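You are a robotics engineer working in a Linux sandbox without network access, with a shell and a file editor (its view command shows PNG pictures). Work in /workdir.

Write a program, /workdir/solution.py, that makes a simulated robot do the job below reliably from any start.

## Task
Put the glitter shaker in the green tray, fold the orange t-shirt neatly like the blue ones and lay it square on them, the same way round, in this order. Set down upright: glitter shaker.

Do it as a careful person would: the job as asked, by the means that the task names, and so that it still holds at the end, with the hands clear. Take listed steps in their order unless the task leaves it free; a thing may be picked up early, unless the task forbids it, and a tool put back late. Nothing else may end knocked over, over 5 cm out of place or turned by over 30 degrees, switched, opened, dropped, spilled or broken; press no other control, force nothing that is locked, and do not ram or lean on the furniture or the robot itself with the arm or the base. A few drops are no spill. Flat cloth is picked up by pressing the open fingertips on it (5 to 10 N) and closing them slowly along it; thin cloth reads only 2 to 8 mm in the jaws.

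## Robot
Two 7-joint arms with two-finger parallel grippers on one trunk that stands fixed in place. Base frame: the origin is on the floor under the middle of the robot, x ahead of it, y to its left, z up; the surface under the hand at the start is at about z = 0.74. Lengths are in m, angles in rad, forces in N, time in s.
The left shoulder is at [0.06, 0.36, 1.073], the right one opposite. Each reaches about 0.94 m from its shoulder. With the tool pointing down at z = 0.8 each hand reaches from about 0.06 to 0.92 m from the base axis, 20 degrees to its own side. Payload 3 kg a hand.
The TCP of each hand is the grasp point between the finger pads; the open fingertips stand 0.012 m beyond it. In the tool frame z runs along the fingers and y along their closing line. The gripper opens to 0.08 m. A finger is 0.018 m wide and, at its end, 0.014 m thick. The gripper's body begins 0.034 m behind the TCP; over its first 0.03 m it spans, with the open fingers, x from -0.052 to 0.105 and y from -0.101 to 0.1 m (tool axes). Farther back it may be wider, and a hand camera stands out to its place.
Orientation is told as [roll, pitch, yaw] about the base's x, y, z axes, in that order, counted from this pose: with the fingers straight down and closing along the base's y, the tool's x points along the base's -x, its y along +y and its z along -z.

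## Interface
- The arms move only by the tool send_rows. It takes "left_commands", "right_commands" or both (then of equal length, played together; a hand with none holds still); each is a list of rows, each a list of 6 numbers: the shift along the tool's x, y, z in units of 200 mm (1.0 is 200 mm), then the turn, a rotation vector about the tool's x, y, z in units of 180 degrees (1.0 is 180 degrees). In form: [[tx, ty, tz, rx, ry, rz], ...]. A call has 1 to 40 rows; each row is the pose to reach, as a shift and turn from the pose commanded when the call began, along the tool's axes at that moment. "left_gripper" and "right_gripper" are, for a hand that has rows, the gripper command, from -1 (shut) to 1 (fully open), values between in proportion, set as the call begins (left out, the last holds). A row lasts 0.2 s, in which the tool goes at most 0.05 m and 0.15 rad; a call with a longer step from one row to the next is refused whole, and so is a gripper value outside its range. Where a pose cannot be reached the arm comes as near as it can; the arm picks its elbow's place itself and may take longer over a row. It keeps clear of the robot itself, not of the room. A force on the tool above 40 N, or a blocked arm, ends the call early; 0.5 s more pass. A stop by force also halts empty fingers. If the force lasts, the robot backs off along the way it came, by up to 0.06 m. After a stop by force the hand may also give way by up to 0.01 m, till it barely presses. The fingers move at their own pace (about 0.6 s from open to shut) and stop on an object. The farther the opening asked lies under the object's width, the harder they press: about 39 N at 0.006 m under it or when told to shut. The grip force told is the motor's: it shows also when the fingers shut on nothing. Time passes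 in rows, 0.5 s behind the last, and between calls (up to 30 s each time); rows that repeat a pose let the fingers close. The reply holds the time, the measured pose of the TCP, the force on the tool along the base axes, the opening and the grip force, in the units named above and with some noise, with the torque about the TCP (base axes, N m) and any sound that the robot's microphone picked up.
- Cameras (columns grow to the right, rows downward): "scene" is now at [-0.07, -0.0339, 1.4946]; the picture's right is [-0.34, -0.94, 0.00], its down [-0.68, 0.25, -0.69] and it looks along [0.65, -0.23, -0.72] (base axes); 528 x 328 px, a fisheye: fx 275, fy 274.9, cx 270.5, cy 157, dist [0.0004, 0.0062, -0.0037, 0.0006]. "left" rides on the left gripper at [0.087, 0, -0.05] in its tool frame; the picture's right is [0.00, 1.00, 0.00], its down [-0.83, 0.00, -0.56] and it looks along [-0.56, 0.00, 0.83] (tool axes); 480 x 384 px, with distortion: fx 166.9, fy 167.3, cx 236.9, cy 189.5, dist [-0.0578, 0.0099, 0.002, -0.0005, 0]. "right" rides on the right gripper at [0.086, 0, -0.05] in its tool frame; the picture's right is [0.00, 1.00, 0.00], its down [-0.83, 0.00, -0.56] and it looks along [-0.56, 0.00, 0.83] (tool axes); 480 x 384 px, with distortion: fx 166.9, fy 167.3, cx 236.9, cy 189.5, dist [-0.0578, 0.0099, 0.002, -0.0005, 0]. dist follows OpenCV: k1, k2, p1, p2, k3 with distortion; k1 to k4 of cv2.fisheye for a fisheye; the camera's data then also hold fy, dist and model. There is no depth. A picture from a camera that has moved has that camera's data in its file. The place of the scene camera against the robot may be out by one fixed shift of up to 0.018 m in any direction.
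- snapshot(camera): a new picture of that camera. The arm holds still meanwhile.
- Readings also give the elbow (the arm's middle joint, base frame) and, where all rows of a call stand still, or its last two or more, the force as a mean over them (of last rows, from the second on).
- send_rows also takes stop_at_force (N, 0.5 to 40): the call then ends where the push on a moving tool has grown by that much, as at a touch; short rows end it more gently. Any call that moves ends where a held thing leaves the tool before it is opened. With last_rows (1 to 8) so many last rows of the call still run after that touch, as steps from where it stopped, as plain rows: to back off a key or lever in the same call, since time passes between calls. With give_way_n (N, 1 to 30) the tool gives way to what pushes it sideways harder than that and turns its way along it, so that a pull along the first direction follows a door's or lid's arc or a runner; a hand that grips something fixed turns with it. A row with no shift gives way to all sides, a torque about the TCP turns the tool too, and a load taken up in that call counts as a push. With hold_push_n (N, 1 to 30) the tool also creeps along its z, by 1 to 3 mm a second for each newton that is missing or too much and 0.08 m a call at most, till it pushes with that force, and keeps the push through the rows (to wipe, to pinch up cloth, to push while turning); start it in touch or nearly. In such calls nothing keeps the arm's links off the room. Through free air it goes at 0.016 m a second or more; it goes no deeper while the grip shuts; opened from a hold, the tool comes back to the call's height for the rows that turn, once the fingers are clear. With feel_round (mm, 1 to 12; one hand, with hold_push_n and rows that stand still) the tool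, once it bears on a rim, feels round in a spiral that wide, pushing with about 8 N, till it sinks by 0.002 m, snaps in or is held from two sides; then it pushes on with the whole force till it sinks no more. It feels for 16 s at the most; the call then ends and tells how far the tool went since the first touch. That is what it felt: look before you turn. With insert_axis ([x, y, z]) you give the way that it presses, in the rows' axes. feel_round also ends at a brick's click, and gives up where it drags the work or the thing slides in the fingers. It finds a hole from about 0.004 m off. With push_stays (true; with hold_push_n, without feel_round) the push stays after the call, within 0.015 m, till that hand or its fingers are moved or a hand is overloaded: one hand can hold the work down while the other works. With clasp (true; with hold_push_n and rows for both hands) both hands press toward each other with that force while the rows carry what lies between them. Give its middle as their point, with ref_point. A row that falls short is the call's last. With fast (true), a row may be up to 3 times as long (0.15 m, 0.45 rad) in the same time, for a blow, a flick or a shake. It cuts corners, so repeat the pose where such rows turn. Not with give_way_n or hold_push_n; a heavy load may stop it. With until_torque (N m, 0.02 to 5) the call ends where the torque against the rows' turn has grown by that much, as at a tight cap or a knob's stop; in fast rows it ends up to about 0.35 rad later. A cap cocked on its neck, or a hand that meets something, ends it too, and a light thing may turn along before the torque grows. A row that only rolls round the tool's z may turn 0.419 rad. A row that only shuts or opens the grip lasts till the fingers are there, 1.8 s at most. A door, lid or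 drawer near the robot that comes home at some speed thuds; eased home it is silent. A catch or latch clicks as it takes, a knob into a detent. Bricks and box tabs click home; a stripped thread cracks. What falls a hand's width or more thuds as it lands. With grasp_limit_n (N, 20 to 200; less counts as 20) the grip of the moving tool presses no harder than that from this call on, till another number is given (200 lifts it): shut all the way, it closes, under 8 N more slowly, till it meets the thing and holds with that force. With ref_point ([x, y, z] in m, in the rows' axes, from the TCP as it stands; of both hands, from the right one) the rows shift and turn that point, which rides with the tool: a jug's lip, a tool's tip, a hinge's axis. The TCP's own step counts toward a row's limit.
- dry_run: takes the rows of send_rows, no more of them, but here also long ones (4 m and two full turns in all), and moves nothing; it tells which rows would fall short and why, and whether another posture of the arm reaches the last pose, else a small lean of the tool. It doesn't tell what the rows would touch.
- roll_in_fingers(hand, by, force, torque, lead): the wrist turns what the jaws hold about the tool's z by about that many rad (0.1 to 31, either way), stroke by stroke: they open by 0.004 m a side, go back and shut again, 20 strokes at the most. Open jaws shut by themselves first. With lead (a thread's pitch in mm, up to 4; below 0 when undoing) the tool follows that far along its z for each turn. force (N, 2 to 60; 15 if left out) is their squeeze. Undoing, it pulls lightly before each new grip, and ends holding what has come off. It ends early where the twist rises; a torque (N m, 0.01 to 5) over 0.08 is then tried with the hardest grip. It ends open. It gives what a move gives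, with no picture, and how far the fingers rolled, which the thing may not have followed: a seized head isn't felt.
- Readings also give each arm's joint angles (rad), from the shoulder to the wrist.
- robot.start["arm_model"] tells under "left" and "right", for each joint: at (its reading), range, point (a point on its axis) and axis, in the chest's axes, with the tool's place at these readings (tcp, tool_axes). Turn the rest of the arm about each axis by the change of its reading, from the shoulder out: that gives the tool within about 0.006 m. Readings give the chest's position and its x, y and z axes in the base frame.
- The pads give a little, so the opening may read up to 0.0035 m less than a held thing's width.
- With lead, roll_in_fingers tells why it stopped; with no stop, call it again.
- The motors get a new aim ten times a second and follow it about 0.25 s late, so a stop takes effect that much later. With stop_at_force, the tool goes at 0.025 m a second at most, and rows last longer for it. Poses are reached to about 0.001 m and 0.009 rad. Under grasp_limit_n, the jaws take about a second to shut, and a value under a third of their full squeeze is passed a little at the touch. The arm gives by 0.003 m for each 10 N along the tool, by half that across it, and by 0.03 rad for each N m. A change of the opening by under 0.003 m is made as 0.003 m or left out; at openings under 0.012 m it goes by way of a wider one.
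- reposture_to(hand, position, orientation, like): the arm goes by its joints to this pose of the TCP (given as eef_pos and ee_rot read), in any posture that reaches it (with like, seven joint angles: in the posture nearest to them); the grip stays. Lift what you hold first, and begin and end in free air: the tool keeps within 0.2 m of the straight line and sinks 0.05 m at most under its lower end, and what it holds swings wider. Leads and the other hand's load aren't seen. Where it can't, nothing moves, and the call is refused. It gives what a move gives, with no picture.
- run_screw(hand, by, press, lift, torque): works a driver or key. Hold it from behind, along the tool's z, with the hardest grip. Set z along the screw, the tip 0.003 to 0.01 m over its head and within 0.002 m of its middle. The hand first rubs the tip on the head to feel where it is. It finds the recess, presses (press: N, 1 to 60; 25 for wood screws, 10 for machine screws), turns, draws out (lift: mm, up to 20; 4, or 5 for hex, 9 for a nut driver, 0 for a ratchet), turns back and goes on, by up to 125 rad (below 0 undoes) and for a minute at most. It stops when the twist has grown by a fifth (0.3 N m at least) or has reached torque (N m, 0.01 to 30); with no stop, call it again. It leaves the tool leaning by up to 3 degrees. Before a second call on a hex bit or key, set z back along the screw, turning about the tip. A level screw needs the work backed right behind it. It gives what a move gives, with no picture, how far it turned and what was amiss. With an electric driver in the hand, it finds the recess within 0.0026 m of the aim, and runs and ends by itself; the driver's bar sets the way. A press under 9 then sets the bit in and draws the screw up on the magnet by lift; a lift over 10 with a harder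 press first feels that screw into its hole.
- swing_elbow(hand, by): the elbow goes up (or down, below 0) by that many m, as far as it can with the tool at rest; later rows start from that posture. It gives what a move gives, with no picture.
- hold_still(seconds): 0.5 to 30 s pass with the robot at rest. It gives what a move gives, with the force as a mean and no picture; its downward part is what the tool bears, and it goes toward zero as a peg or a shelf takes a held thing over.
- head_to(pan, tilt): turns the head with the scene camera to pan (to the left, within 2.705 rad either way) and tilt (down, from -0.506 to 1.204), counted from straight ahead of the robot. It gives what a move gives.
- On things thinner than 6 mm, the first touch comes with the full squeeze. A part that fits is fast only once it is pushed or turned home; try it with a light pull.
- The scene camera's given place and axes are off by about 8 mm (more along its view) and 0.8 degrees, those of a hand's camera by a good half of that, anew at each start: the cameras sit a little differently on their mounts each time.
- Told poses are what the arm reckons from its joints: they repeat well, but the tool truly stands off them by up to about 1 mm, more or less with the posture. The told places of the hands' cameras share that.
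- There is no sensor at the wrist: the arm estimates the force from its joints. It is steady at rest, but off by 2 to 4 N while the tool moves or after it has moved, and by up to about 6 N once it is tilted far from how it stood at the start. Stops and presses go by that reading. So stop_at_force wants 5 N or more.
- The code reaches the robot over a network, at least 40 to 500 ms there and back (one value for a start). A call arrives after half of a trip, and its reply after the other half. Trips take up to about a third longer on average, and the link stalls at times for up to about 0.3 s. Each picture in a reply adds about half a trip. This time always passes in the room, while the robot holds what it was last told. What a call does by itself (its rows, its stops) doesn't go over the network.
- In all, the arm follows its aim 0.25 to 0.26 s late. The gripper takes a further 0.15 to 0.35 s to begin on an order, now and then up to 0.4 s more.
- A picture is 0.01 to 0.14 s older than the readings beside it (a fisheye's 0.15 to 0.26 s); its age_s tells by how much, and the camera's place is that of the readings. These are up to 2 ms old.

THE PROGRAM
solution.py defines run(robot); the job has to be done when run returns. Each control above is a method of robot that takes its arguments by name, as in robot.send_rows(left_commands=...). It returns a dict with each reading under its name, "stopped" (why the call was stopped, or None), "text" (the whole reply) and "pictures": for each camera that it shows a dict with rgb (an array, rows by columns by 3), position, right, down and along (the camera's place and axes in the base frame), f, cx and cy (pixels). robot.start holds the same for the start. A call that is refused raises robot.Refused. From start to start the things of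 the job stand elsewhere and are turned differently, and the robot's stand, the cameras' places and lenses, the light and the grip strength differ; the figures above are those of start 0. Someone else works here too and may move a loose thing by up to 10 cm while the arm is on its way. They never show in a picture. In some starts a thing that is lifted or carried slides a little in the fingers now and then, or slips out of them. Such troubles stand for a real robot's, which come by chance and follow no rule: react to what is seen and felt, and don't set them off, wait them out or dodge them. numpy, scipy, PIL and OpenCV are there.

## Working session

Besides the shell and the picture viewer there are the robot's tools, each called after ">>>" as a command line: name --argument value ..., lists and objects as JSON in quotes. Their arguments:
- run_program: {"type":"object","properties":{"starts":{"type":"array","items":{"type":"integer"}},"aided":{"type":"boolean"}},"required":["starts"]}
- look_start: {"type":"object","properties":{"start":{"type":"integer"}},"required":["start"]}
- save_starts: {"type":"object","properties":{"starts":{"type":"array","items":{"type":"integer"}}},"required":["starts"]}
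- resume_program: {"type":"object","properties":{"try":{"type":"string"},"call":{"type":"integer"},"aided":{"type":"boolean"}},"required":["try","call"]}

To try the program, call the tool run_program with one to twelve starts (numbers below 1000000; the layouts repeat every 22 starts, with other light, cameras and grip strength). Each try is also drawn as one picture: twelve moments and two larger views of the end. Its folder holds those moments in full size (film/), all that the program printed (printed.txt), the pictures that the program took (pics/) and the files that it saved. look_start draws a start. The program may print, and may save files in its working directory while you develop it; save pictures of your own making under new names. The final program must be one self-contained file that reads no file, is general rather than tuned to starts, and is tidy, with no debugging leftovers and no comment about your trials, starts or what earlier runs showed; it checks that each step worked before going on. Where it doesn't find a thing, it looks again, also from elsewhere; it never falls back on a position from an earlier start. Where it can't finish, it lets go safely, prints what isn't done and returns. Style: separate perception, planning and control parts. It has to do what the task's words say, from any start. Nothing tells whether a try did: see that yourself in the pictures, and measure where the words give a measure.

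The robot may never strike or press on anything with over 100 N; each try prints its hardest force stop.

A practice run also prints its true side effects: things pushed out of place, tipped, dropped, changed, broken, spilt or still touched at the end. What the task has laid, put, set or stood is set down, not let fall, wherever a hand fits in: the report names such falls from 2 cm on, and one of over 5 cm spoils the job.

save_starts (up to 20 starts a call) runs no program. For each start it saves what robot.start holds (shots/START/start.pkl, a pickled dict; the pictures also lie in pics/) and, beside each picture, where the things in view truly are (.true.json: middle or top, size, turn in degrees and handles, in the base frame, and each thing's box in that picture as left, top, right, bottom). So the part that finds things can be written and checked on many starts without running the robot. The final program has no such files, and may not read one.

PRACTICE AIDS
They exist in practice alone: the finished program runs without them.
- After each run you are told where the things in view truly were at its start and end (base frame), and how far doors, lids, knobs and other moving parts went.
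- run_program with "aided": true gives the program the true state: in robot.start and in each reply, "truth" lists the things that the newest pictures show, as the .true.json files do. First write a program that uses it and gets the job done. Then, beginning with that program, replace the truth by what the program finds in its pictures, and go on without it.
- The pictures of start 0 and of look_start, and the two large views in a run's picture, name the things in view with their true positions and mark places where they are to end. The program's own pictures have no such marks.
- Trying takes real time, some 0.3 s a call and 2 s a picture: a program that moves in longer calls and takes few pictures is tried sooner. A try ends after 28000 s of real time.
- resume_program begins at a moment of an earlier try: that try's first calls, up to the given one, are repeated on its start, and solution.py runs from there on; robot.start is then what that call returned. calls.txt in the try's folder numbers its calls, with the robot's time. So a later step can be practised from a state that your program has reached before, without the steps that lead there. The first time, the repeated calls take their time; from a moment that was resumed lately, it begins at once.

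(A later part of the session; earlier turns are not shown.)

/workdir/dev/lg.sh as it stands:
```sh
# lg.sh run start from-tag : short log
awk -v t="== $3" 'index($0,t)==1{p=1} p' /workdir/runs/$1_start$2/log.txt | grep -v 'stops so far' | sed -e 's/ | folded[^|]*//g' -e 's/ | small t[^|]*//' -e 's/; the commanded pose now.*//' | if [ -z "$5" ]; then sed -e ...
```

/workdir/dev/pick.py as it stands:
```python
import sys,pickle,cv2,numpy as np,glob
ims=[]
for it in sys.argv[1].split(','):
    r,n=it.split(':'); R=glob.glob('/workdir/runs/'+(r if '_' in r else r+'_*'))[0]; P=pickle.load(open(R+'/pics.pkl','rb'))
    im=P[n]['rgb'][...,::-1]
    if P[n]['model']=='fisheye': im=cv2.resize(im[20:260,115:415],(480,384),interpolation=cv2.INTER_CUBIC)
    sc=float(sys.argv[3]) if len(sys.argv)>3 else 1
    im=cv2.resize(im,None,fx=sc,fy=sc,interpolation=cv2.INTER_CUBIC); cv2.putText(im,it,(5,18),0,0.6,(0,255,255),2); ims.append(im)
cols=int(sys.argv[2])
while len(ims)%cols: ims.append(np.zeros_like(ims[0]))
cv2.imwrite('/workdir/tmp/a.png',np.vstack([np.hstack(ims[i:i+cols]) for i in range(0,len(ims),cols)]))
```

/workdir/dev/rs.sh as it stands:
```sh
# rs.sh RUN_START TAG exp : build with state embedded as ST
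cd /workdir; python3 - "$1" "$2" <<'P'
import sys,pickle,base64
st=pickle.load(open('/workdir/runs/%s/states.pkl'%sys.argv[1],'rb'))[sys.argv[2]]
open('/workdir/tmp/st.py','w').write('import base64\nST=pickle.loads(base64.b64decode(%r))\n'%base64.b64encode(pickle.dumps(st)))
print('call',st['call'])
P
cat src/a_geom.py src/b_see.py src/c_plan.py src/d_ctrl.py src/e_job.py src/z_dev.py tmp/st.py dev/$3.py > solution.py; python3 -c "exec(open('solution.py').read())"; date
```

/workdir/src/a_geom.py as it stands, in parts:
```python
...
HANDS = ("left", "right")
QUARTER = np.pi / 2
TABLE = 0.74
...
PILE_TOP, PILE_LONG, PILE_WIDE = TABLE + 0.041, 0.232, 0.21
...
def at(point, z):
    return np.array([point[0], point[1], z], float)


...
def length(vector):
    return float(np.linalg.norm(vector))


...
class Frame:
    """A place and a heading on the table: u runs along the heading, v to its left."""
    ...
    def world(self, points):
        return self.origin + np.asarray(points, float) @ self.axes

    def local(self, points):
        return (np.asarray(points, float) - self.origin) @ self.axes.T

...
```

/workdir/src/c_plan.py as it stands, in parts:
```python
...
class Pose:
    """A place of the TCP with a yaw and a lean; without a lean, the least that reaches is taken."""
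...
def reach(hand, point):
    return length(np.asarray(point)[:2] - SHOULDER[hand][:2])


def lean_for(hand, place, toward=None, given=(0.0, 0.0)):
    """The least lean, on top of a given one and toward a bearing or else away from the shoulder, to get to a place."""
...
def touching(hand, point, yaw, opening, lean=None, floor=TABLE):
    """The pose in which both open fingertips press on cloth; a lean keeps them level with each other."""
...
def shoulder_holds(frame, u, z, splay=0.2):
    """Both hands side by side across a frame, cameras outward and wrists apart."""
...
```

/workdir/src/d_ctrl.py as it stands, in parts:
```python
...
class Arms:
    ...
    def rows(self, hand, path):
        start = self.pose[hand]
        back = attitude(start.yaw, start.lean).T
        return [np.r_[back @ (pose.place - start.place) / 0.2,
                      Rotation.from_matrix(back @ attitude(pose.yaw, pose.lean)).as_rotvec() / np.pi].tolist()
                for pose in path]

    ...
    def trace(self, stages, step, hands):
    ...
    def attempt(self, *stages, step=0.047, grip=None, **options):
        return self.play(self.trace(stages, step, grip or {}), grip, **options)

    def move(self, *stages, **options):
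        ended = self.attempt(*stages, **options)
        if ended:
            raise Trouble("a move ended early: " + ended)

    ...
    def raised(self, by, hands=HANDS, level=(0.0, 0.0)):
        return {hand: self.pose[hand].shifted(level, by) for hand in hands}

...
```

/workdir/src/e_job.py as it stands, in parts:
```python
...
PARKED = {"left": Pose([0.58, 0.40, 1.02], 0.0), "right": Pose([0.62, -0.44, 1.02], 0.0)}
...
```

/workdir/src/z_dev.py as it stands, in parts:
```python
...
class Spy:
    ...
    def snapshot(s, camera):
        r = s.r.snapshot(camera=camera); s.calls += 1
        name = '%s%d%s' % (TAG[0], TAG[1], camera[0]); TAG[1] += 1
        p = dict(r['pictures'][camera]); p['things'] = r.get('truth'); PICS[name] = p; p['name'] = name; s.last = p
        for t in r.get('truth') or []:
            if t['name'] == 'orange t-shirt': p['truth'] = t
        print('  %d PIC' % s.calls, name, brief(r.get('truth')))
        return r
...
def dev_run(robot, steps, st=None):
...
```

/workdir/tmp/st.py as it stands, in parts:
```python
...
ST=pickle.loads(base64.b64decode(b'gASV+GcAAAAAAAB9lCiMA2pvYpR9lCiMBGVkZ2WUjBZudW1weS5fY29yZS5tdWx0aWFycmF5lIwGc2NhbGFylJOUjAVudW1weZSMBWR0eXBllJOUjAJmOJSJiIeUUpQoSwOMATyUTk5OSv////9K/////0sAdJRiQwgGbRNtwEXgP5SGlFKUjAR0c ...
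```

View /workdir/tmp/a.png

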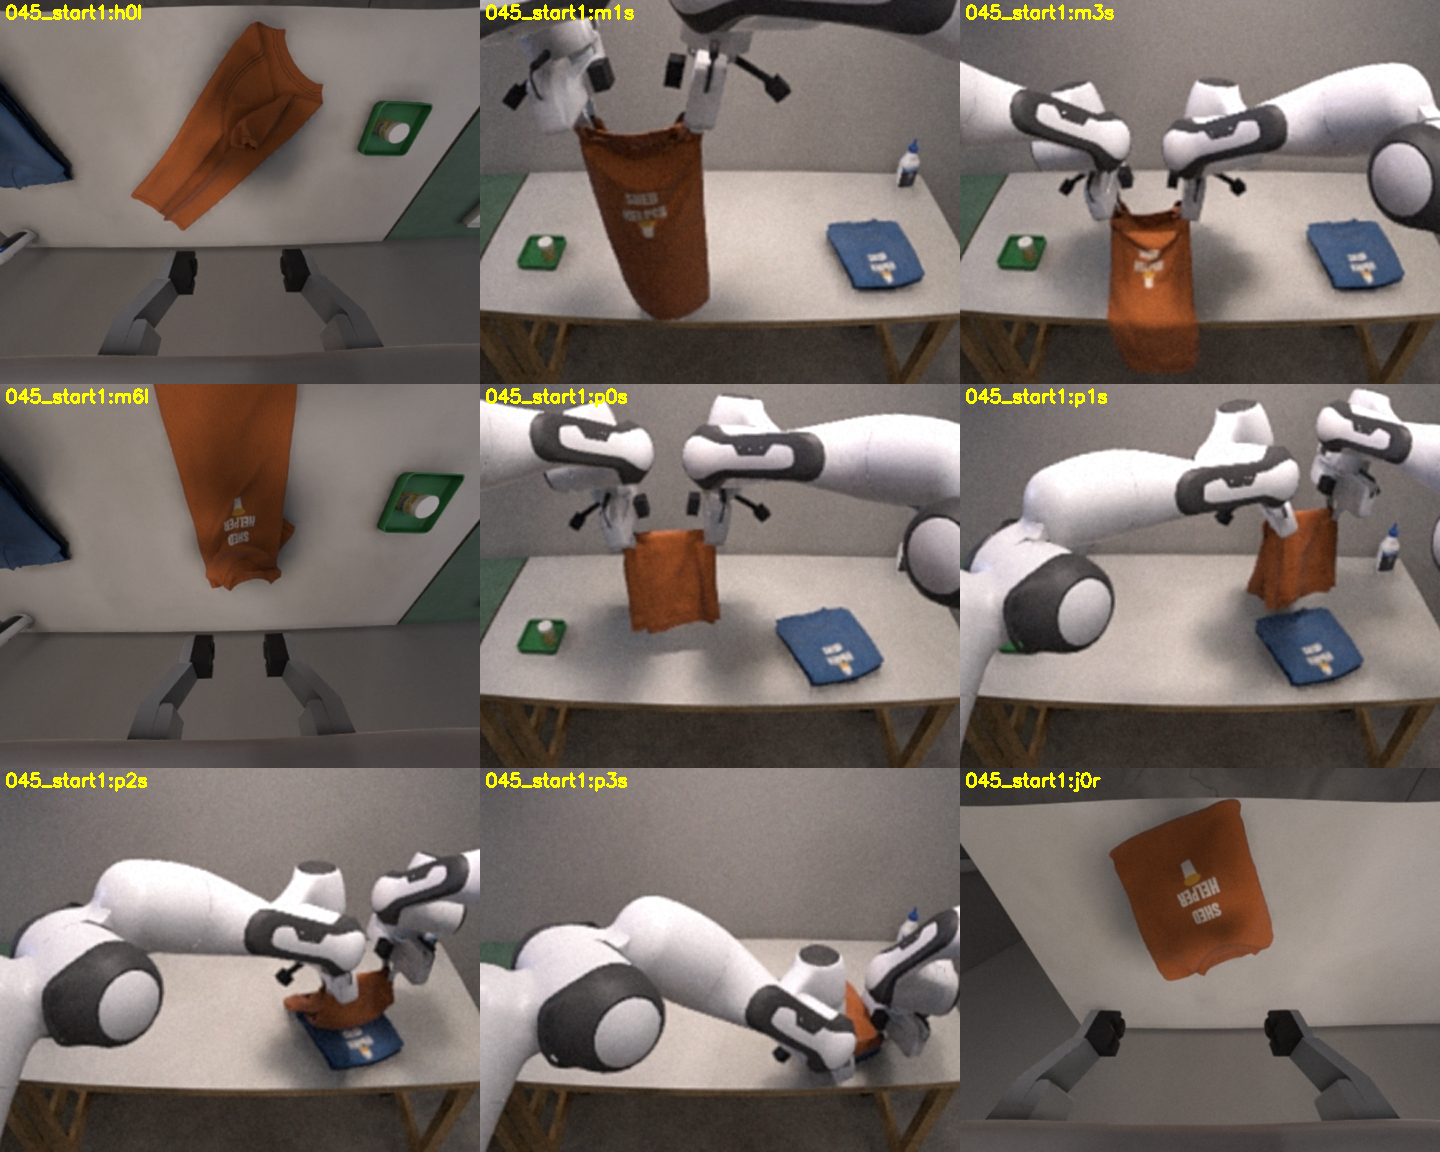

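```bash
cd /workdir; cat dev/viz.py | head -40; python3 - <<'E'
import cv2
im=cv2.imread('/workdir/runs/045_start1/film.png'); print(im.shape)
E
ls runs/045_start1/film
```

```text
import numpy as np, cv2, json, pickle, glob, os, sys
exec(open('/workdir/dev/cam.py').read())
def load(png):
    c=json.load(open(png[:-4]+'.json')); c['rgb']=cv2.imread(png)[...,::-1].copy(); return c
def grid(im,xr,yr,res,step=0.05):
    im=np.ascontiguousarray(im)
    for x in np.arange(np.ceil(xr[0]/step)*step,xr[1],step):
        r=int(round((xr[1]-x)/res)); cv2.putText(im,'%.2f'%x,(0,r+4),0,0.4,(255,255,0),1)
        for y in np.arange(np.ceil(yr[0]/step)*step,yr[1],step):
            c=int(round((yr[1]-y)/res)); cv2.drawMarker(im,(c,r),(0,255,255),cv2.MARKER_CROSS,5)
    for y in np.arange(np.ceil(yr[0]/step)*step,yr[1],step):
        c=int(round((yr[1]-y)/res)); cv2.putText(im,'%.2f'%y,(c-16,12),0,0.4,(255,255,0),1)
    return im
def og(cam,z,xr,yr,res,step=0.05): return grid(ortho(cam,z,xr,yr,res),xr,yr,res,step)
def save(n,im): cv2.imwrite(n,np.ascontiguousarray(im[...,::-1]))
(1000, 1280, 3)
00_0s.png
01_16s.png
02_43s.png
03_60s.png
04_93s.png
05_116s.png
06_149s.png
07_181s.png
08_201s.png
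09_218s.png
10_256s.png
11_272s.png
```

View /workdir/runs/045_start1/film.png

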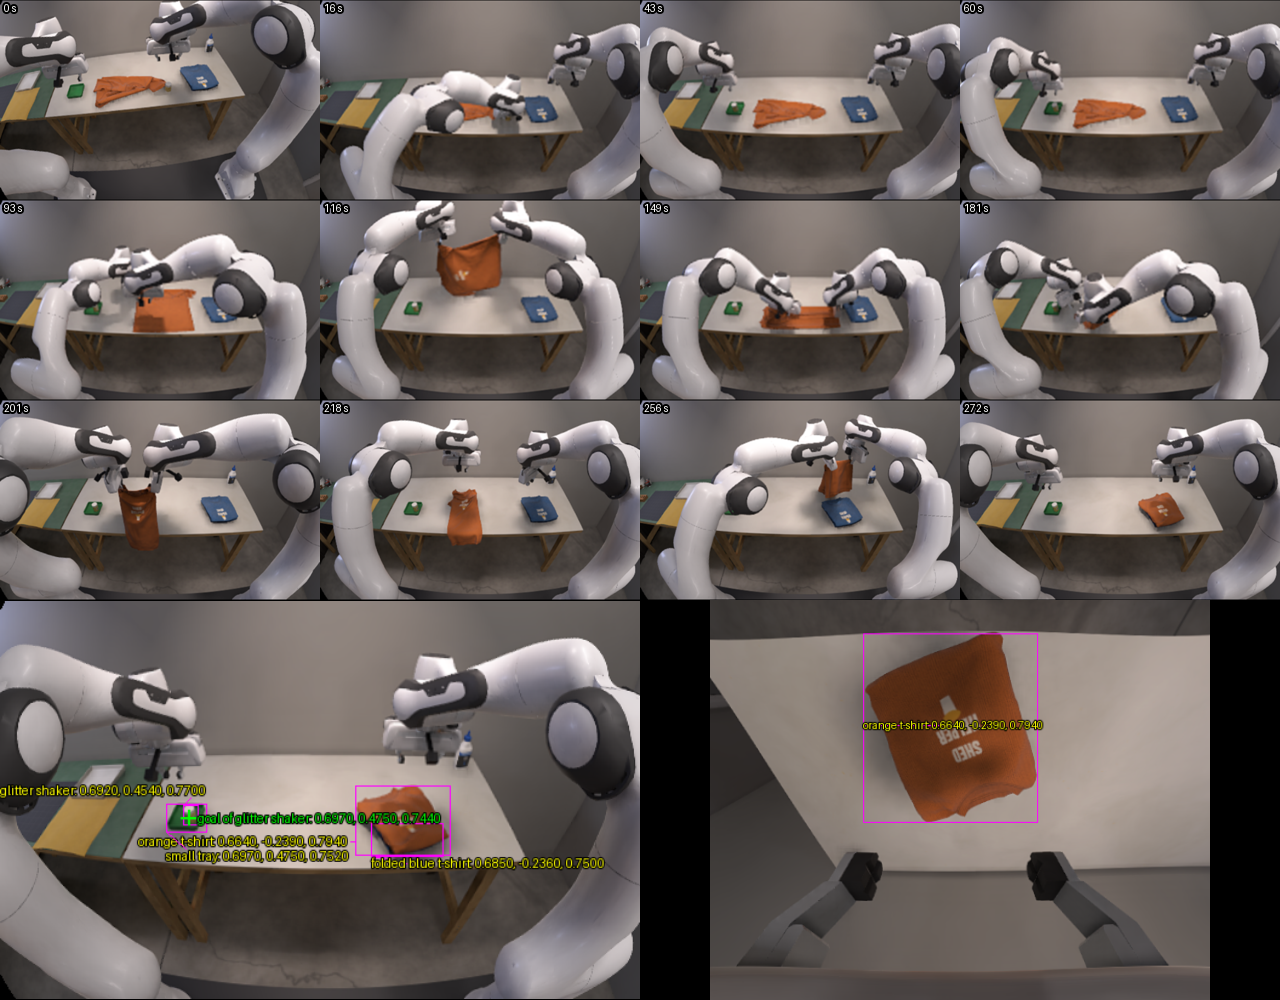

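```bash
cd /workdir; cat > dev/t6.py <<'E'
def run(robot):
    def test(job):
        A=job.arms
        A.move({'left':PARKED['left']})
        def tr():
            x,y=job.pile.origin if job.pile else (0.7,-0.36)
            A.move({'right':Pose([x-0.07,y,0.95],QUARTER)})
            r=A.robot.r.snapshot(camera='right'); t=[t for t in r['truth'] if 'blue' in t['name']]
            t.sort(key=lambda t:-t['centre'][2]); 
            return [Frame(k['centre'],np.radians(k['yaw']+90)) for k in t]
        def push(side,L,alpha,turn,off,tilt,tip,opening=0.08):
            P=tr(); s=P[0]; job.pile=s
            shift=np.array([np.sin(alpha),-side*np.cos(alpha)])*L
            def hand(share,out=0.0,up=0.0):
                chord=Frame(s.origin,s.angle+share*turn/2)
                pile=Frame(chord.world(share*shift*np.sinc(share*turn/(2*np.pi))),s.angle+share*turn)
                point=pile.point(off,side*(PILE_WIDE/2+0.012+out))
                lean=lean_for('right',at(point,TABLE+0.024),given=-side*tilt*pile.axes[1])
                return {'right':touching('right',point,pile.angle+QUARTER,opening,lean,TABLE+tip+up)},pile
            A.move(hand(0,0.03,0.11)[0],hand(0,0.03,0.0)[0],grip={'right':opening})
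            e=A.attempt(*[hand(k)[0] for k in np.linspace(0,1,9)],step=0.025); F=A.reading['right_contact_force']
            A.move(hand(1,0.025)[0],hand(1,0.03,0.11)[0])
            g=hand(1)[1]; job.pile=g; Q=tr()
            print('RES side %d L %.2f a %.2f turn %.2f off %.2f tilt %.2f tip %.3f op %.2f'%(side,L,alpha,turn,off,tilt,tip,opening),'err',g.local(Q[0].origin).round(3),'%.0f'%np.degrees(Q[0].angle-g.angle),'lower',Q[0].local(Q[-1].origin).round(3),'%.0f'%np.degrees(Q[-1].angle-Q[0].angle),'at',Q[0].origin,'%.0f'%np.degrees(Q[0].angle),F,e)
        push(1,0.15,0.3,0.0,-0.03,0.6,0.005)
        push(-1,0.15,-0.3,0.0,0.03,0.0,0.011)
        push(1,0.15,0.45,0.0,-0.05,0.6,0.005)
        push(-1,0.15,-0.5,0.0,0.05,0.0,0.011)
        push(1,0.15,0.3,0.0,-0.03,0.3,0.005)
        push(-1,0.15,-0.3,0.0,0.03,0.0,0.005)
        push(1,0.15,0.0,-0.3,0.03,0.6,0.005)
        push(-1,0.15,-0.3,0.0,0.03,0.15,0.005)
        push(1,0.15,0.0,0.0,0.0,0.6,0.005)
        push(-1,0.15,0.0,0.5,0.03,0.0,0.011)
    dev_run(robot,[('a',test)],ST)
E
bash dev/rs.sh 045_start1 g t6; tail -3 runs/045_start1/calls.txt | cut -c1-150; sed -n '1,3p' runs/045_start1/calls.txt | cut -c1-150
```

```text
call 23
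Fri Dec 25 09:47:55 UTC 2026
146 265.1 s send_rows
147 271.7 s send_rows
148 271.9 s snapshot
1 1.3 s head_to
2 4.2 s send_rows
3 4.4 s snapshot
```

>>> resume_program --try "044_start1" --call 100 --aided true

```text
start 1: the program ran to its end; ended at 179 s after 4 calls; force stops 1, the hardest at 40 N; side effects: hs pile is still touched; picture: runs/046_start1/film.png
truly, at the start (base frame, m): glitter shaker middle [0.626, -0.147, 0.766], turned 40.0 degrees; green tray top [0.696, 0.459, 0.744], turned -90.0 degrees; orange t-shirt middle [0.681, 0.139, 0.75], its own corners (two of the hem, then the upper outer ends) [[0.613, 0.23, 0.767], [0.594, 0.188, 0.742], [0.671, 0.324, 0.757], [0.665, -0.133, 0.741]], the middle of its top edge [0.654, 0.058, 0.772], 42% lying open; folded blue t-shirt middle [0.697, -0.363, 0.771], turned -82.0 degrees; folded blue t-shirt middle [0.711, -0.364, 0.75], turned -85.0 degrees; small tray middle [0.696, 0.459, 0.752], turned -90.0 degrees
truly, at the end (base frame, m): glitter shaker middle [0.692, 0.454, 0.77], turned 11.0 degrees; green tray top [0.697, 0.475, 0.744], turned -91.0 degrees; orange t-shirt middle [0.746, 0.105, 0.748], its own corners (two of the hem, then the upper outer ends) [[0.942, -0.062, 0.759], [0.915, -0.071, 0.755], [0.69, 0.209, 0.757], [0.728, 0.187, 0.759]], the middle of its top edge [0.591, 0.255, 0.742], 48% lying open; folded blue t-shirt middle [0.702, -0.363, 0.771], turned -81.0 degrees; folded blue t-shirt middle [0.713, -0.366, 0.75], turned -85.0 degrees; small tray middle [0.697, 0.475, 0.752], turned -91.0 degrees
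FAIL a Trouble('a move ended early: stopped in row 8 (right hand): the force on the tool passed its limit at 40 N (the readings are from after the stop); the co
```

```bash
cd /workdir; W=220 bash dev/lg.sh 046 1 a 12; cp runs/046_start1/film/11_*.png tmp/a.png; python3 - <<'E'
import cv2
im=cv2.imread('/workdir/runs/046_start1/film.png'); cv2.imwrite('/workdir/tmp/a.png',im[600:])
E
```

```text
== a call 0 real 0
  1 t174 n7 l[0.5607, 0.4249, 1.0397] F[0.2, 1.6, 1.0] w0.0504
  2 t176 n6 r[0.609, -0.4148, 0.9211] F[0.8, 1.1, -1.4] w0.0602
  3 t178 n8 r[0.6283, -0.2763, 0.796] F[1.7, 1.4, 0.8] w0.08
  >> stopped in row 8 (right hand): the force on the tool passed its limit at 40 N (the readings are from after the stop); the commanded pose is now the measured one
FAIL a Trouble('a move ended early: stopped in row 8 (right hand): the force on the tool passed its limit at 40 N (the readings are from after the stop); the commanded pose is now the measured one')
Traceback (most recent call last):
  File "solution.py", line 1083, in dev_run
    getattr(job, step)() if isinstance(step, str) else step(job)
                                                       ~~~~^^^^^
  File "solution.py", line 1127, in test
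    push(1,0.15,0.3,0.0,-0.03,0.6,0.005)
```

View /workdir/tmp/a.png

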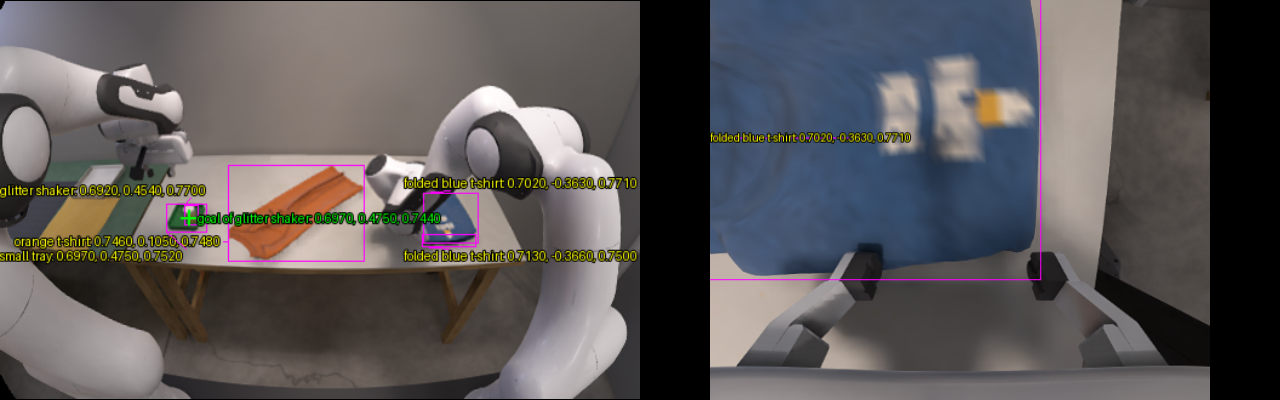

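>>> resume_program --try "045_start1" --call 123 --aided true

```text
start 1: the program ran to its end; ended at 229 s after 6 calls; force stops 2, the hardest at 40 N; side effects: hs pile was pushed out of place; picture: runs/047_start1/film.png
truly, at the start (base frame, m): glitter shaker middle [0.626, -0.147, 0.766], turned 40.0 degrees; green tray top [0.696, 0.459, 0.744], turned -90.0 degrees; orange t-shirt middle [0.681, 0.139, 0.75], its own corners (two of the hem, then the upper outer ends) [[0.613, 0.23, 0.767], [0.594, 0.188, 0.742], [0.671, 0.324, 0.757], [0.665, -0.133, 0.741]], the middle of its top edge [0.654, 0.058, 0.772], 42% lying open; folded blue t-shirt middle [0.697, -0.363, 0.771], turned -82.0 degrees; folded blue t-shirt middle [0.711, -0.364, 0.75], turned -85.0 degrees; small tray middle [0.696, 0.459, 0.752], turned -90.0 degrees
truly, at the end (base frame, m): glitter shaker middle [0.692, 0.454, 0.77], turned 11.0 degrees; green tray top [0.697, 0.475, 0.744], turned -91.0 degrees; orange t-shirt middle [0.685, 0.121, 0.743], its own corners (two of the hem, then the upper outer ends) [[0.51, 0.135, 0.655], [0.514, 0.08, 0.678], [0.791, 0.076, 0.741], [0.754, 0.233, 0.747]], the middle of its top edge [0.873, 0.155, 0.752], 42% lying open; folded blue t-shirt middle [0.73, -0.45, 0.771], turned -86.0 degrees; folded blue t-shirt middle [0.743, -0.446, 0.75], turned -87.0 degrees; small tray middle [0.697, 0.475, 0.752], turned -91.0 degrees; glue bottle middle [1.01, -0.55, 0.827], turned -75.0 degrees
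FAIL a Trouble('a move ended early: stopped in row 3 (right hand): the force on the tool passed its limit at 40 N (the readings are from after the stop); the co
```

```bash
cd /workdir; grep -E 'RES|FAIL|>>' runs/047_start1/log.txt | cut -c1-230
```

```text
  >> stopped in row 8 (right hand): the force on the tool passed its limit at 40 N (the readings are from after the stop); the commanded pose is now the measured one
  >> stopped in row 3 (right hand): the force on the tool passed its limit at 40 N (the readings are from after the stop); the commanded pose is now the measured one
FAIL a Trouble('a move ended early: stopped in row 3 (right hand): the force on the tool passed its limit at 40 N (the readings are from after the stop); the commanded pose is now the measured one')
```

```bash
cd /workdir; W=120 bash dev/lg.sh 047 1 a 12;  python3 - <<'E'
import cv2
im=cv2.imread('/workdir/runs/047_start1/film.png'); cv2.imwrite('/workdir/tmp/a.png',im[600:])
E
for s in 1 7; do W=130 bash dev/lg.sh 043 $s k 9; done
```

```text
== a call 0 real 124
  1 t221 n7 l[0.5812, 0.3996, 1.0193] F[-0.5, 0.2, -0.2] w0.0294
  2 t223 n6 r[0.6283, -0.3581, 0.9496] F[-0.3, 1.8, -1.1] w0.0302
  3 t225 n8 r[0.6464, -0.2199, 0.7606] F[0.9, 0.9, -0.9] w0.0798
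  4 t228 n10 r[0.6851, -0.3221, 0.7622] F[1.1, 1.0, -0.8] w0.0798
  >> stopped in row 8 (right hand): the force on the tool passed its limit at 40 N (the readings are from after the stop
  5 t229 n5 r[0.6968, -0.3378, 0.7644] F[1.4, 0.6, 0.1] w0.0798
  >> stopped in row 3 (right hand): the force on the tool passed its limit at 40 N (the readings are from after the stop
FAIL a Trouble('a move ended early: stopped in row 3 (right hand): the force on the tool passed its limit at 40 N (the r
Traceback (most recent call last):
  File "solution.py", line 1083, in dev_run
    getattr(job, step)() if isinstance(step, str) else step(job)
== k call 97 real 655
  98 t204 n17 r[0.6731, -0.1371, 0.8128] F[0.4, 0.4, -0.9] w0.0595
  99 t206 n6 r[0.6727, -0.1369, 0.7624] F[-0.1, 0.2, -1.2] w0.0595
  100 t209 n10 r[0.7256, -0.2407, 0.7666] F[-2.1, 5.6, 8.8] w0.0598
  101 t211 n4 r[0.7218, -0.2132, 0.8727] F[1.3, 0.6, -1.3] w0.0595
== l call 101 real 678
  102 t215 n14 l[0.5796, 0.3998, 1.0197] F[-0.5, 1.0, 0.5] w0.0304 r[0.676, -0.3659, 1.0206] F[0.4, 0.3, -1.1] w0.0795
  103 PIC l0r
TRUTH {'name': 'orange t-shirt', 'centre': [0.685, -0.355, 0.798], 'corners': [[0.797, -0.257, 0.789], [0.59, -0.261, 0.798], [0.5
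== k call 116 real 740
  117 t278 n17 r[0.6579, -0.1521, 0.8111] F[-2.1, -2.1, -1.2] w0.0601
  118 t281 n6 r[0.6582, -0.152, 0.7609] F[-1.4, -1.3, -0.6] w0.0601
  119 t283 n10 r[0.6955, -0.2169, 0.7638] F[-0.5, -1.0, -0.9] w0.0601
  >> stopped in row 6 (right hand): the force on the tool passed its limit at 40 N (the readings are from after the stop); the com
FAIL k Trouble('a move ended early: stopped in row 6 (right hand): the force on the tool passed its limit at 40 N (the readings ar
Traceback (most recent call last):
  File "solution.py", line 1059, in dev_run
    getattr(job, step)() if isinstance(step, str) else step(job)
```

View /workdir/tmp/a.png

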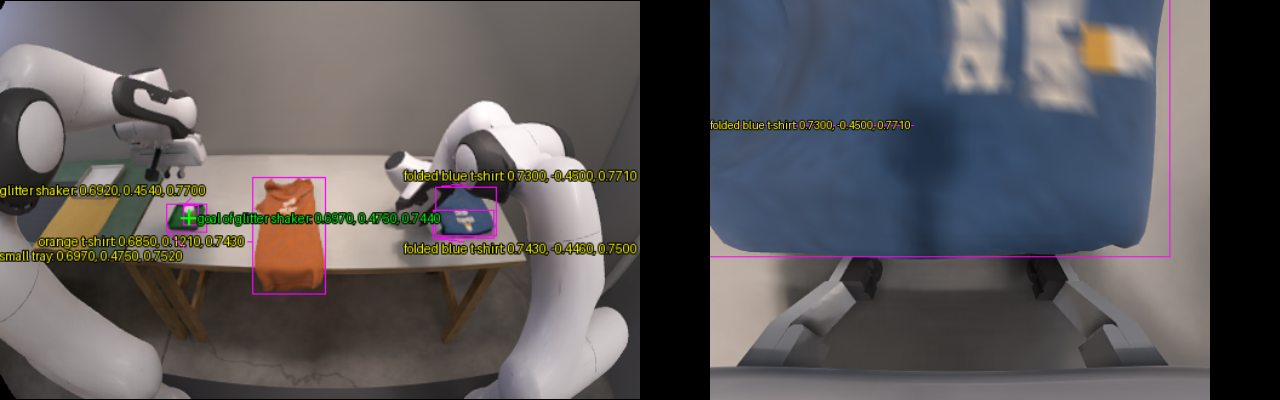

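```bash
cd /workdir; grep -A9 '^== g' runs/041_start0/log.txt | grep -E ' n[0-9]+ r' | cut -c1-110; python3 - <<'E'
s=open('/workdir/dev/t6.py').read()
a=s.index("            e=A.attempt(*[hand(k)[0]"); b=s.index("            g=hand(1)[1]")
s=s[:a]+'''            log=[]; e=None; done=0
            for k in (0.25,0.5,0.75,1.0):
                e=A.attempt(hand(k)[0],step=step); r=A.reading; done=k
                log.append('%s dz%.1f%s'%(np.round(r['right_contact_force']).astype(int).tolist(),1000*(r['right_eef_pos'][2]-hand(k)[0]['right'].place[2]),' STOP' if e else ''))
                if e: break
            back=side*0.03*s.axes[1]; A.move(A.raised(0,['right'],back),A.raised(0.11,['right'],back)); F=' '.join(log); e=step
'''+s[b:]
s=s.replace("opening=0.08)","step,opening=0.08)")
a=s.index("        push(1,0.15,0.3"); b=s.index("    dev_run")
s=s[:a]+'''        push(1,0.15,0.3,0.0,-0.03,0.35,0.002,0.01)
        push(-1,0.15,-0.3,0.0,0.03,0.0,0.011,0.01)
        push(1,0.15,0.3,0.0,-0.03,0.35,0.008,0.01)
        push(-1,0.15,-0.3,0.0,0.03,0.0,0.004,0.01)
        push(1,0.15,0.3,0.0,-0.03,0.6,0.002,0.01)
        push(-1,0.15,-0.5,0.0,0.05,0.0,0.011,0.025)
        push(1,0.15,0.3,0.0,-0.03,0.35,0.002,0.025)
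        push(-1,0.15,0.0,0.4,0.03,0.0,0.011,0.01)
        push(1,0.15,0.0,-0.4,0.03,0.6,0.005,0.005)
'''+s[b:]
open('/workdir/dev/t6.py','w').write(s)
E
bash dev/rs.sh 045_start1 g t6
```

```text
  85 t140 n6 r[0.6793, -0.4593, 1.0296] F[-0.5, -0.4, 0.3] w0.0597
  87 t144 n14 r[0.7685, -0.6438, 0.8148] F[1.2, -0.7, 1.4] w0.0796
  88 t146 n6 r[0.7681, -0.6428, 0.7637] F[0.1, -1.3, 2.0] w0.0796
  89 t151 n18 r[0.757, -0.4004, 0.7647] F[-0.4, -0.5, -0.7] w0.0796
  90 t152 n4 r[0.7697, -0.428, 0.8737] F[0.3, 0.2, 0.7] w0.0796
  91 t156 n15 r[0.5821, -0.3194, 1.0292] F[0.3, -1.5, 1.2] w0.0796
call 23
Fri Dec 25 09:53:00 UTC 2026
```

>>> resume_program --try "045_start1" --call 123 --aided true

```text
start 1: the program ran to its end; ended at 349 s after 90 calls; force stops 1, the hardest at 40 N; side effects: hs pile was pushed out of place; picture: runs/048_start1/film.png
truly, at the start (base frame, m): glitter shaker middle [0.626, -0.147, 0.766], turned 40.0 degrees; green tray top [0.696, 0.459, 0.744], turned -90.0 degrees; orange t-shirt middle [0.681, 0.139, 0.75], its own corners (two of the hem, then the upper outer ends) [[0.613, 0.23, 0.767], [0.594, 0.188, 0.742], [0.671, 0.324, 0.757], [0.665, -0.133, 0.741]], the middle of its top edge [0.654, 0.058, 0.772], 42% lying open; folded blue t-shirt middle [0.697, -0.363, 0.771], turned -82.0 degrees; folded blue t-shirt middle [0.711, -0.364, 0.75], turned -85.0 degrees; small tray middle [0.696, 0.459, 0.752], turned -90.0 degrees
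truly, at the end (base frame, m): glitter shaker middle [0.692, 0.454, 0.77], turned 11.0 degrees; green tray top [0.697, 0.475, 0.744], turned -91.0 degrees; orange t-shirt middle [0.685, 0.121, 0.743], its own corners (two of the hem, then the upper outer ends) [[0.51, 0.135, 0.655], [0.514, 0.08, 0.678], [0.791, 0.076, 0.741], [0.754, 0.233, 0.747]], the middle of its top edge [0.873, 0.155, 0.752], 42% lying open; folded blue t-shirt middle [0.681, -0.434, 0.771], turned -95.0 degrees; folded blue t-shirt middle [0.692, -0.435, 0.75], turned -92.0 degrees; small tray middle [0.697, 0.475, 0.752], turned -91.0 degrees; glue bottle middle [1.01, -0.55, 0.827], turned -75.0 degrees
DONE
```

```bash
cd /workdir; grep -E 'RES|FAIL' runs/048_start1/log.txt | cut -c1-260
```

```text
RES side 1 L 0.15 a 0.30 turn 0.00 off -0.03 tilt 0.35 tip 0.002 op 0.08 err [-0.036  0.009] -3 lower [ 0.014 -0.003] -2 at [ 0.724 -0.495] 5 [0, 2, 0] dz-0.4 [1, 2, 0] dz-0.1 [0, 1, 0] dz0.0 [0, 2, 0] dz0.4 0.01
RES side -1 L 0.15 a -0.30 turn 0.00 off 0.03 tilt 0.00 tip 0.011 op 0.08 err [ 0.033 -0.001] 4 lower [0.013 0.001] -1 at [ 0.7   -0.354] 9 [1, 0, 0] dz1.2 [1, -2, -1] dz0.5 [0, 0, 0] dz0.2 [0, 1, -1] dz0.2 0.01
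RES side 1 L 0.15 a 0.30 turn 0.00 off -0.03 tilt 0.35 tip 0.008 op 0.08 err [-0.03   0.052] -4 lower [0.014 0.004] -1 at [ 0.728 -0.442] 5 [-1, 4, 5] dz2.4 [-2, 6, 10] dz3.7 [0, 1, 1] dz4.1 STOP 0.01
RES side -1 L 0.15 a -0.30 turn 0.00 off 0.03 tilt 0.00 tip 0.004 op 0.08 err [ 0.014 -0.001] 2 lower [0.015 0.003] -1 at [ 0.685 -0.303] 7 [1, 0, 0] dz-0.2 [1, 1, 0] dz-0.3 [1, 0, -1] dz0.5 [2, 1, 1] dz0.2 0.01
RES side 1 L 0.15 a 0.30 turn 0.00 off -0.03 tilt 0.60 tip 0.002 op 0.08 err [-0.037  0.004] -4 lower [0.014 0.   ] -1 at [ 0.709 -0.44 ] 3 [2, 2, -1] dz-0.1 [1, 1, -1] dz-0.2 [1, 2, 0] dz-0.4 [2, 2, -1] dz0.3 0.01
RES side -1 L 0.15 a -0.50 turn 0.00 off 0.05 tilt 0.00 tip 0.011 op 0.08 err [0.047 0.001] 1 lower [ 0.016 -0.001] 2 at [ 0.677 -0.309] 4 [0, 0, 0] dz0.1 [1, -1, 2] dz0.8 [1, 0, 0] dz0.2 [1, -1, 3] dz0.8 0.025
RES side 1 L 0.15 a 0.30 turn 0.00 off -0.03 tilt 0.35 tip 0.002 op 0.08 err [-0.032  0.009] -6 lower [ 0.011 -0.005] 1 at [ 0.699 -0.442] -2 [1, 2, 0] dz0.2 [1, 2, 0] dz0.2 [0, 1, 0] dz-0.1 [0, 2, -1] dz0.0 0.025
RES side -1 L 0.15 a 0.00 turn 0.40 off 0.03 tilt 0.00 tip 0.011 op 0.08 err [-0.006  0.002] 0 lower [ 0.012 -0.008] 2 at [ 0.668 -0.295] 21 [1, 0, 1] dz0.0 [0, 0, 0] dz0.4 [2, 1, 1] dz0.6 [2, 1, 0] dz-0.1 0.01
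RES side 1 L 0.15 a 0.00 turn -0.40 off 0.03 tilt 0.60 tip 0.005 op 0.08 err [-0.012  0.008] -3 lower [ 0.011 -0.   ] 3 at [ 0.681 -0.434] -5 [0, 4, 7] dz3.0 [0, 5, 8] dz4.3 [0, 7, 9] dz4.8 [1, 8, 9] dz4.9 0.005
```

```bash
cd /workdir; cat > dev/t7.py <<'E'
import re
def run(robot):
    def test(job):
        A=job.arms; F=Frame([0.63,0.09],0.0)
        A.move(dict(shoulder_holds(F,0.04,PILE_TOP+0.27)))
        for x,y in ((0.68,-0.25),(0.745,-0.225),(0.72,-0.28),(0.64,-0.32),(0.77,-0.22)):
          for phi in (-15,0,15,25,35,45):
           for splay in (0.2,0.3):
            P=Frame([x,y],np.radians(phi))
            st=[shoulder_holds(P,u,PILE_TOP+z,splay) for u,z in ((0.10,0.27),(0.10,0.235),(0.08,0.21),(0,0.135),(-0.08,0.05),(-0.108,0.022),(-0.12,0.11))]
            paths=A.trace(st,0.047,{})
            n=len(paths['left']); idx=np.unique(np.linspace(0,n-1,min(n,40)).round().astype(int))
            r=A.robot.r.dry_run(**{h+'_commands':A.rows(h,[paths[h][i] for i in idx]) for h in HANDS})
            t=r['text']
            m=re.findall(r'row (\d+): ([^;]*); short by ([0-9.]+) m and ([0-9.]+)',t)
            print('RES',x,y,phi,splay,'reach %.3f lean %.2f n%d'%(reach('left',P.point(0.10,0.0775)),length(st[1]['left'].lean),len(idx)),(m[0],m[-1],max(k[2] for k in m)) if m else t[:50].replace('\n',' '))
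    dev_run(robot,[('a',test)],ST)
E
bash dev/rs.sh 045_start1 g t7
```

```text
call 23
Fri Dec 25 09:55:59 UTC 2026
```

>>> resume_program --try "045_start1" --call 123 --aided true

```text
start 1: the program ran to its end; ended at 233 s after 61 calls; force stops 0; side effects: none; picture: runs/049_start1/film.png
truly, at the start (base frame, m): glitter shaker middle [0.626, -0.147, 0.766], turned 40.0 degrees; green tray top [0.696, 0.459, 0.744], turned -90.0 degrees; orange t-shirt middle [0.681, 0.139, 0.75], its own corners (two of the hem, then the upper outer ends) [[0.613, 0.23, 0.767], [0.594, 0.188, 0.742], [0.671, 0.324, 0.757], [0.665, -0.133, 0.741]], the middle of its top edge [0.654, 0.058, 0.772], 42% lying open; folded blue t-shirt middle [0.697, -0.363, 0.771], turned -82.0 degrees; folded blue t-shirt middle [0.711, -0.364, 0.75], turned -85.0 degrees; small tray middle [0.696, 0.459, 0.752], turned -90.0 degrees
truly, at the end (base frame, m): glitter shaker middle [0.692, 0.454, 0.77], turned 11.0 degrees; green tray top [0.697, 0.475, 0.744], turned -91.0 degrees; orange t-shirt middle [0.685, 0.121, 0.743], its own corners (two of the hem, then the upper outer ends) [[0.51, 0.135, 0.655], [0.514, 0.08, 0.678], [0.791, 0.076, 0.741], [0.754, 0.233, 0.747]], the middle of its top edge [0.873, 0.155, 0.752], 42% lying open; small tray middle [0.697, 0.475, 0.752], turned -91.0 degrees
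DONE
```

```bash
cd /workdir; grep -E 'RES|FAIL' runs/049_start1/log.txt | tr -d "'" | sed 's/RES //' | cut -c1-150
```

```text
0.68 -0.25 -15 0.2 reach 0.926 lean 1.02 n23 every row is in reach
0.68 -0.25 -15 0.3 reach 0.926 lean 1.05 n23 every row is in reach
0.68 -0.25 0 0.2 reach 0.896 lean 0.65 n19 every row is in reach
0.68 -0.25 0 0.3 reach 0.896 lean 0.69 n20 every row is in reach
0.68 -0.25 15 0.2 reach 0.863 lean 0.44 n19 every row is in reach
0.68 -0.25 15 0.3 reach 0.863 lean 0.46 n19 every row is in reach
0.68 -0.25 25 0.2 reach 0.841 lean 0.32 n18 every row is in reach
0.68 -0.25 25 0.3 reach 0.841 lean 0.34 n18 every row is in reach
0.68 -0.25 35 0.2 reach 0.819 lean 0.21 n18 every row is in reach
0.68 -0.25 35 0.3 reach 0.819 lean 0.30 n18 every row is in reach
0.68 -0.25 45 0.2 reach 0.799 lean 0.20 n18 every row is in reach
0.68 -0.25 45 0.3 reach 0.799 lean 0.30 n18 every row is in reach
0.745 -0.225 -15 0.2 reach 0.964 lean 1.15 n23 ((9, the arm is stretched, 0.022, 0.07), (9, the arm is stretched, 0.022, 0.07), 0.022)
0.745 -0.225 -15 0.3 reach 0.964 lean 1.19 n23 ((9, the arm is stretched, 0.022, 0.07), (9, the arm is stretched, 0.022, 0.07), 0.022)
0.745 -0.225 0 0.2 reach 0.935 lean 1.14 n23 every row is in reach
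0.745 -0.225 0 0.3 reach 0.935 lean 1.17 n23 every row is in reach
0.745 -0.225 15 0.2 reach 0.902 lean 0.71 n19 every row is in reach
0.745 -0.225 15 0.3 reach 0.902 lean 0.72 n19 every row is in reach
0.745 -0.225 25 0.2 reach 0.880 lean 0.54 n19 every row is in reach
0.745 -0.225 25 0.3 reach 0.880 lean 0.55 n19 every row is in reach
0.745 -0.225 35 0.2 reach 0.859 lean 0.41 n18 every row is in reach
0.745 -0.225 35 0.3 reach 0.859 lean 0.41 n18 every row is in reach
0.745 -0.225 45 0.2 reach 0.838 lean 0.29 n18 every row is in reach
0.745 -0.225 45 0.3 reach 0.838 lean 0.30 n18 every row is in reach
0.72 -0.28 -15 0.2 reach 0.976 lean 1.14 n24 ((10, the arm is stretched, 0.037, 0.087), (10, the arm is stretched, 0.037, 0.087), 0.037)
0.72 -0.28 -15 0.3 reach 0.976 lean 1.18 n24 ((10, the arm is stretched, 0.037, 0.087), (10, the arm is stretched, 0.037, 0.087), 0.037)
0.72 -0.28 0 0.2 reach 0.946 lean 1.13 n23 every row is in reach
0.72 -0.28 0 0.3 reach 0.946 lean 1.16 n23 every row is in reach
0.72 -0.28 15 0.2 reach 0.913 lean 0.80 n20 every row is in reach
0.72 -0.28 15 0.3 reach 0.913 lean 0.82 n20 every row is in reach
0.72 -0.28 25 0.2 reach 0.891 lean 0.61 n19 every row is in reach
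0.72 -0.28 25 0.3 reach 0.891 lean 0.62 n19 every row is in reach
0.72 -0.28 35 0.2 reach 0.869 lean 0.46 n19 every row is in reach
0.72 -0.28 35 0.3 reach 0.869 lean 0.47 n19 every row is in reach
0.72 -0.28 45 0.2 reach 0.849 lean 0.35 n18 every row is in reach
0.72 -0.28 45 0.3 reach 0.849 lean 0.35 n18 every row is in reach
0.64 -0.32 -15 0.2 reach 0.940 lean 1.14 n24 every row is in reach
0.64 -0.32 -15 0.3 reach 0.940 lean 1.17 n24 every row is in reach
0.64 -0.32 0 0.2 reach 0.909 lean 0.76 n21 every row is in reach
0.64 -0.32 0 0.3 reach 0.909 lean 0.79 n21 every row is in reach
0.64 -0.32 15 0.2 reach 0.876 lean 0.51 n20 every row is in reach
0.64 -0.32 15 0.3 reach 0.876 lean 0.53 n20 every row is in reach
0.64 -0.32 25 0.2 reach 0.854 lean 0.38 n20 every row is in reach
0.64 -0.32 25 0.3 reach 0.854 lean 0.39 n20 every row is in reach
0.64 -0.32 35 0.2 reach 0.833 lean 0.27 n19 every row is in reach
0.64 -0.32 35 0.3 reach 0.833 lean 0.30 n19 every row is in reach
0.64 -0.32 45 0.2 reach 0.814 lean 0.20 n19 every row is in reach
0.64 -0.32 45 0.3 reach 0.814 lean 0.30 n19 every row is in reach
0.77 -0.22 -15 0.2 reach 0.983 lean 1.15 n23 ((9, the arm is stretched, 0.044, 0.122), (9, the arm is stretched, 0.044, 0.122), 0.044)
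0.77 -0.22 -15 0.3 reach 0.983 lean 1.19 n23 ((9, the arm is stretched, 0.043, 0.122), (9, the arm is stretched, 0.043, 0.122), 0.043)
0.77 -0.22 0 0.2 reach 0.953 lean 1.14 n22 ((8, the arm is stretched, 0.009, 0.017), (8, the arm is stretched, 0.009, 0.017), 0.009)
0.77 -0.22 0 0.3 reach 0.953 lean 1.17 n22 ((8, the arm is stretched, 0.009, 0.017), (8, the arm is stretched, 0.009, 0.017), 0.009)
0.77 -0.22 15 0.2 reach 0.921 lean 0.91 n20 every row is in reach
0.77 -0.22 15 0.3 reach 0.921 lean 0.93 n21 every row is in reach
0.77 -0.22 25 0.2 reach 0.899 lean 0.67 n19 every row is in reach
0.77 -0.22 25 0.3 reach 0.899 lean 0.69 n19 every row is in reach
0.77 -0.22 35 0.2 reach 0.877 lean 0.51 n18 every row is in reach
0.77 -0.22 35 0.3 reach 0.877 lean 0.52 n18 every row is in reach
0.77 -0.22 45 0.2 reach 0.856 lean 0.39 n18 every row is in reach
0.77 -0.22 45 0.3 reach 0.856 lean 0.39 n18 every row is in reach
```

```bash
cd /workdir; W=135 bash dev/lg.sh 044 4 c 24; python3 dev/pick.py 044_start4:c0l,044_start4:c1l,044_start4:c3r 3 1.0 && echo ok
```

```text
== c call 24 real 30
  25 t32 n7 l[0.6383, 0.08, 1.0496] F[-0.6, 0.2, 0.0] w0.08
  26 PIC c0l
  27 t36 n13 l[0.7954, 0.1842, 0.9093] F[-0.7, -0.7, -0.8] w0.04 r[0.7552, -0.0627, 0.9102] F[0.2, -1.3, 1.1] w0.052
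  28 PIC c1l
  29 PIC c2r
  30 t38 n3 l[0.8148, 0.2683, 0.8349] F[0.6, 0.3, 0.0] w0.04 r[0.7431, -0.1553, 0.833] F[1.1, -1.6, 0.4] w0.052
  31 t40 n5 l[0.8152, 0.2689, 0.7591] F[-1.2, -0.4, 7.0] w0.0399 r[0.7438, -0.1551, 0.7553] F[-2.3, -1.9, 9.3] w0.0519
  32 t41 n1 l[0.8149, 0.2688, 0.7595] F[-0.3, -0.3, 4.6] w0.04
  33 t46 n1 l[0.8156, 0.2688, 0.7592] F[-0.1, -0.9, 3.1] w0.0036 r[0.7438, -0.1547, 0.7555] F[-0.3, -1.3, 5.9] w0.0054
  34 t48 n2 l[0.8144, 0.2691, 0.7714] F[-0.1, -1.6, -1.0] w0.0034 r[0.7438, -0.156, 0.7676] F[0.6, -0.4, 0.0] w0.0053
  35 t56 n35 l[0.8591, 0.2395, 0.8413] F[-0.6, -1.6, 0.1] w0.0034 r[0.8603, -0.2303, 0.8424] F[0.3, -0.8, 0.8] w0.0053
  36 t57 n2 r[0.8601, -0.2063, 0.8007] F[0.7, -2.0, 2.5] w0.0053
  37 t58 n1 r[0.8601, -0.2058, 0.8009] F[1.2, -1.7, 1.3] w0.0303
  38 t60 n4 r[0.8595, -0.2055, 0.8902] F[2.4, -0.7, 2.1] w0.0303
  39 t63 n12 r[0.5805, 0.0941, 0.9298] F[0.3, -1.8, 1.6] w0.0404
  40 PIC c3r
  41 t64 n7 r[0.6316, 0.1344, 0.8943] F[1.3, -0.6, 1.4] w0.0404
  >> right hand out of reach, approached as far as the arm can: row 3 (row 3: the arm would meet the other arm; short by 0.037 m and 0.
  42 t65 n5 r[0.6318, 0.1344, 0.8948] F[0.8, -0.9, 1.6] w0.0404
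  >> right hand out of reach, approached as far as the arm can: row 1 (row 1: the arm would meet the other arm; short by 0.037 m and 0.
FAIL c Trouble('a move ended early: out of reach')
Traceback (most recent call last):
  File "solution.py", line 1083, in dev_run
ok
```

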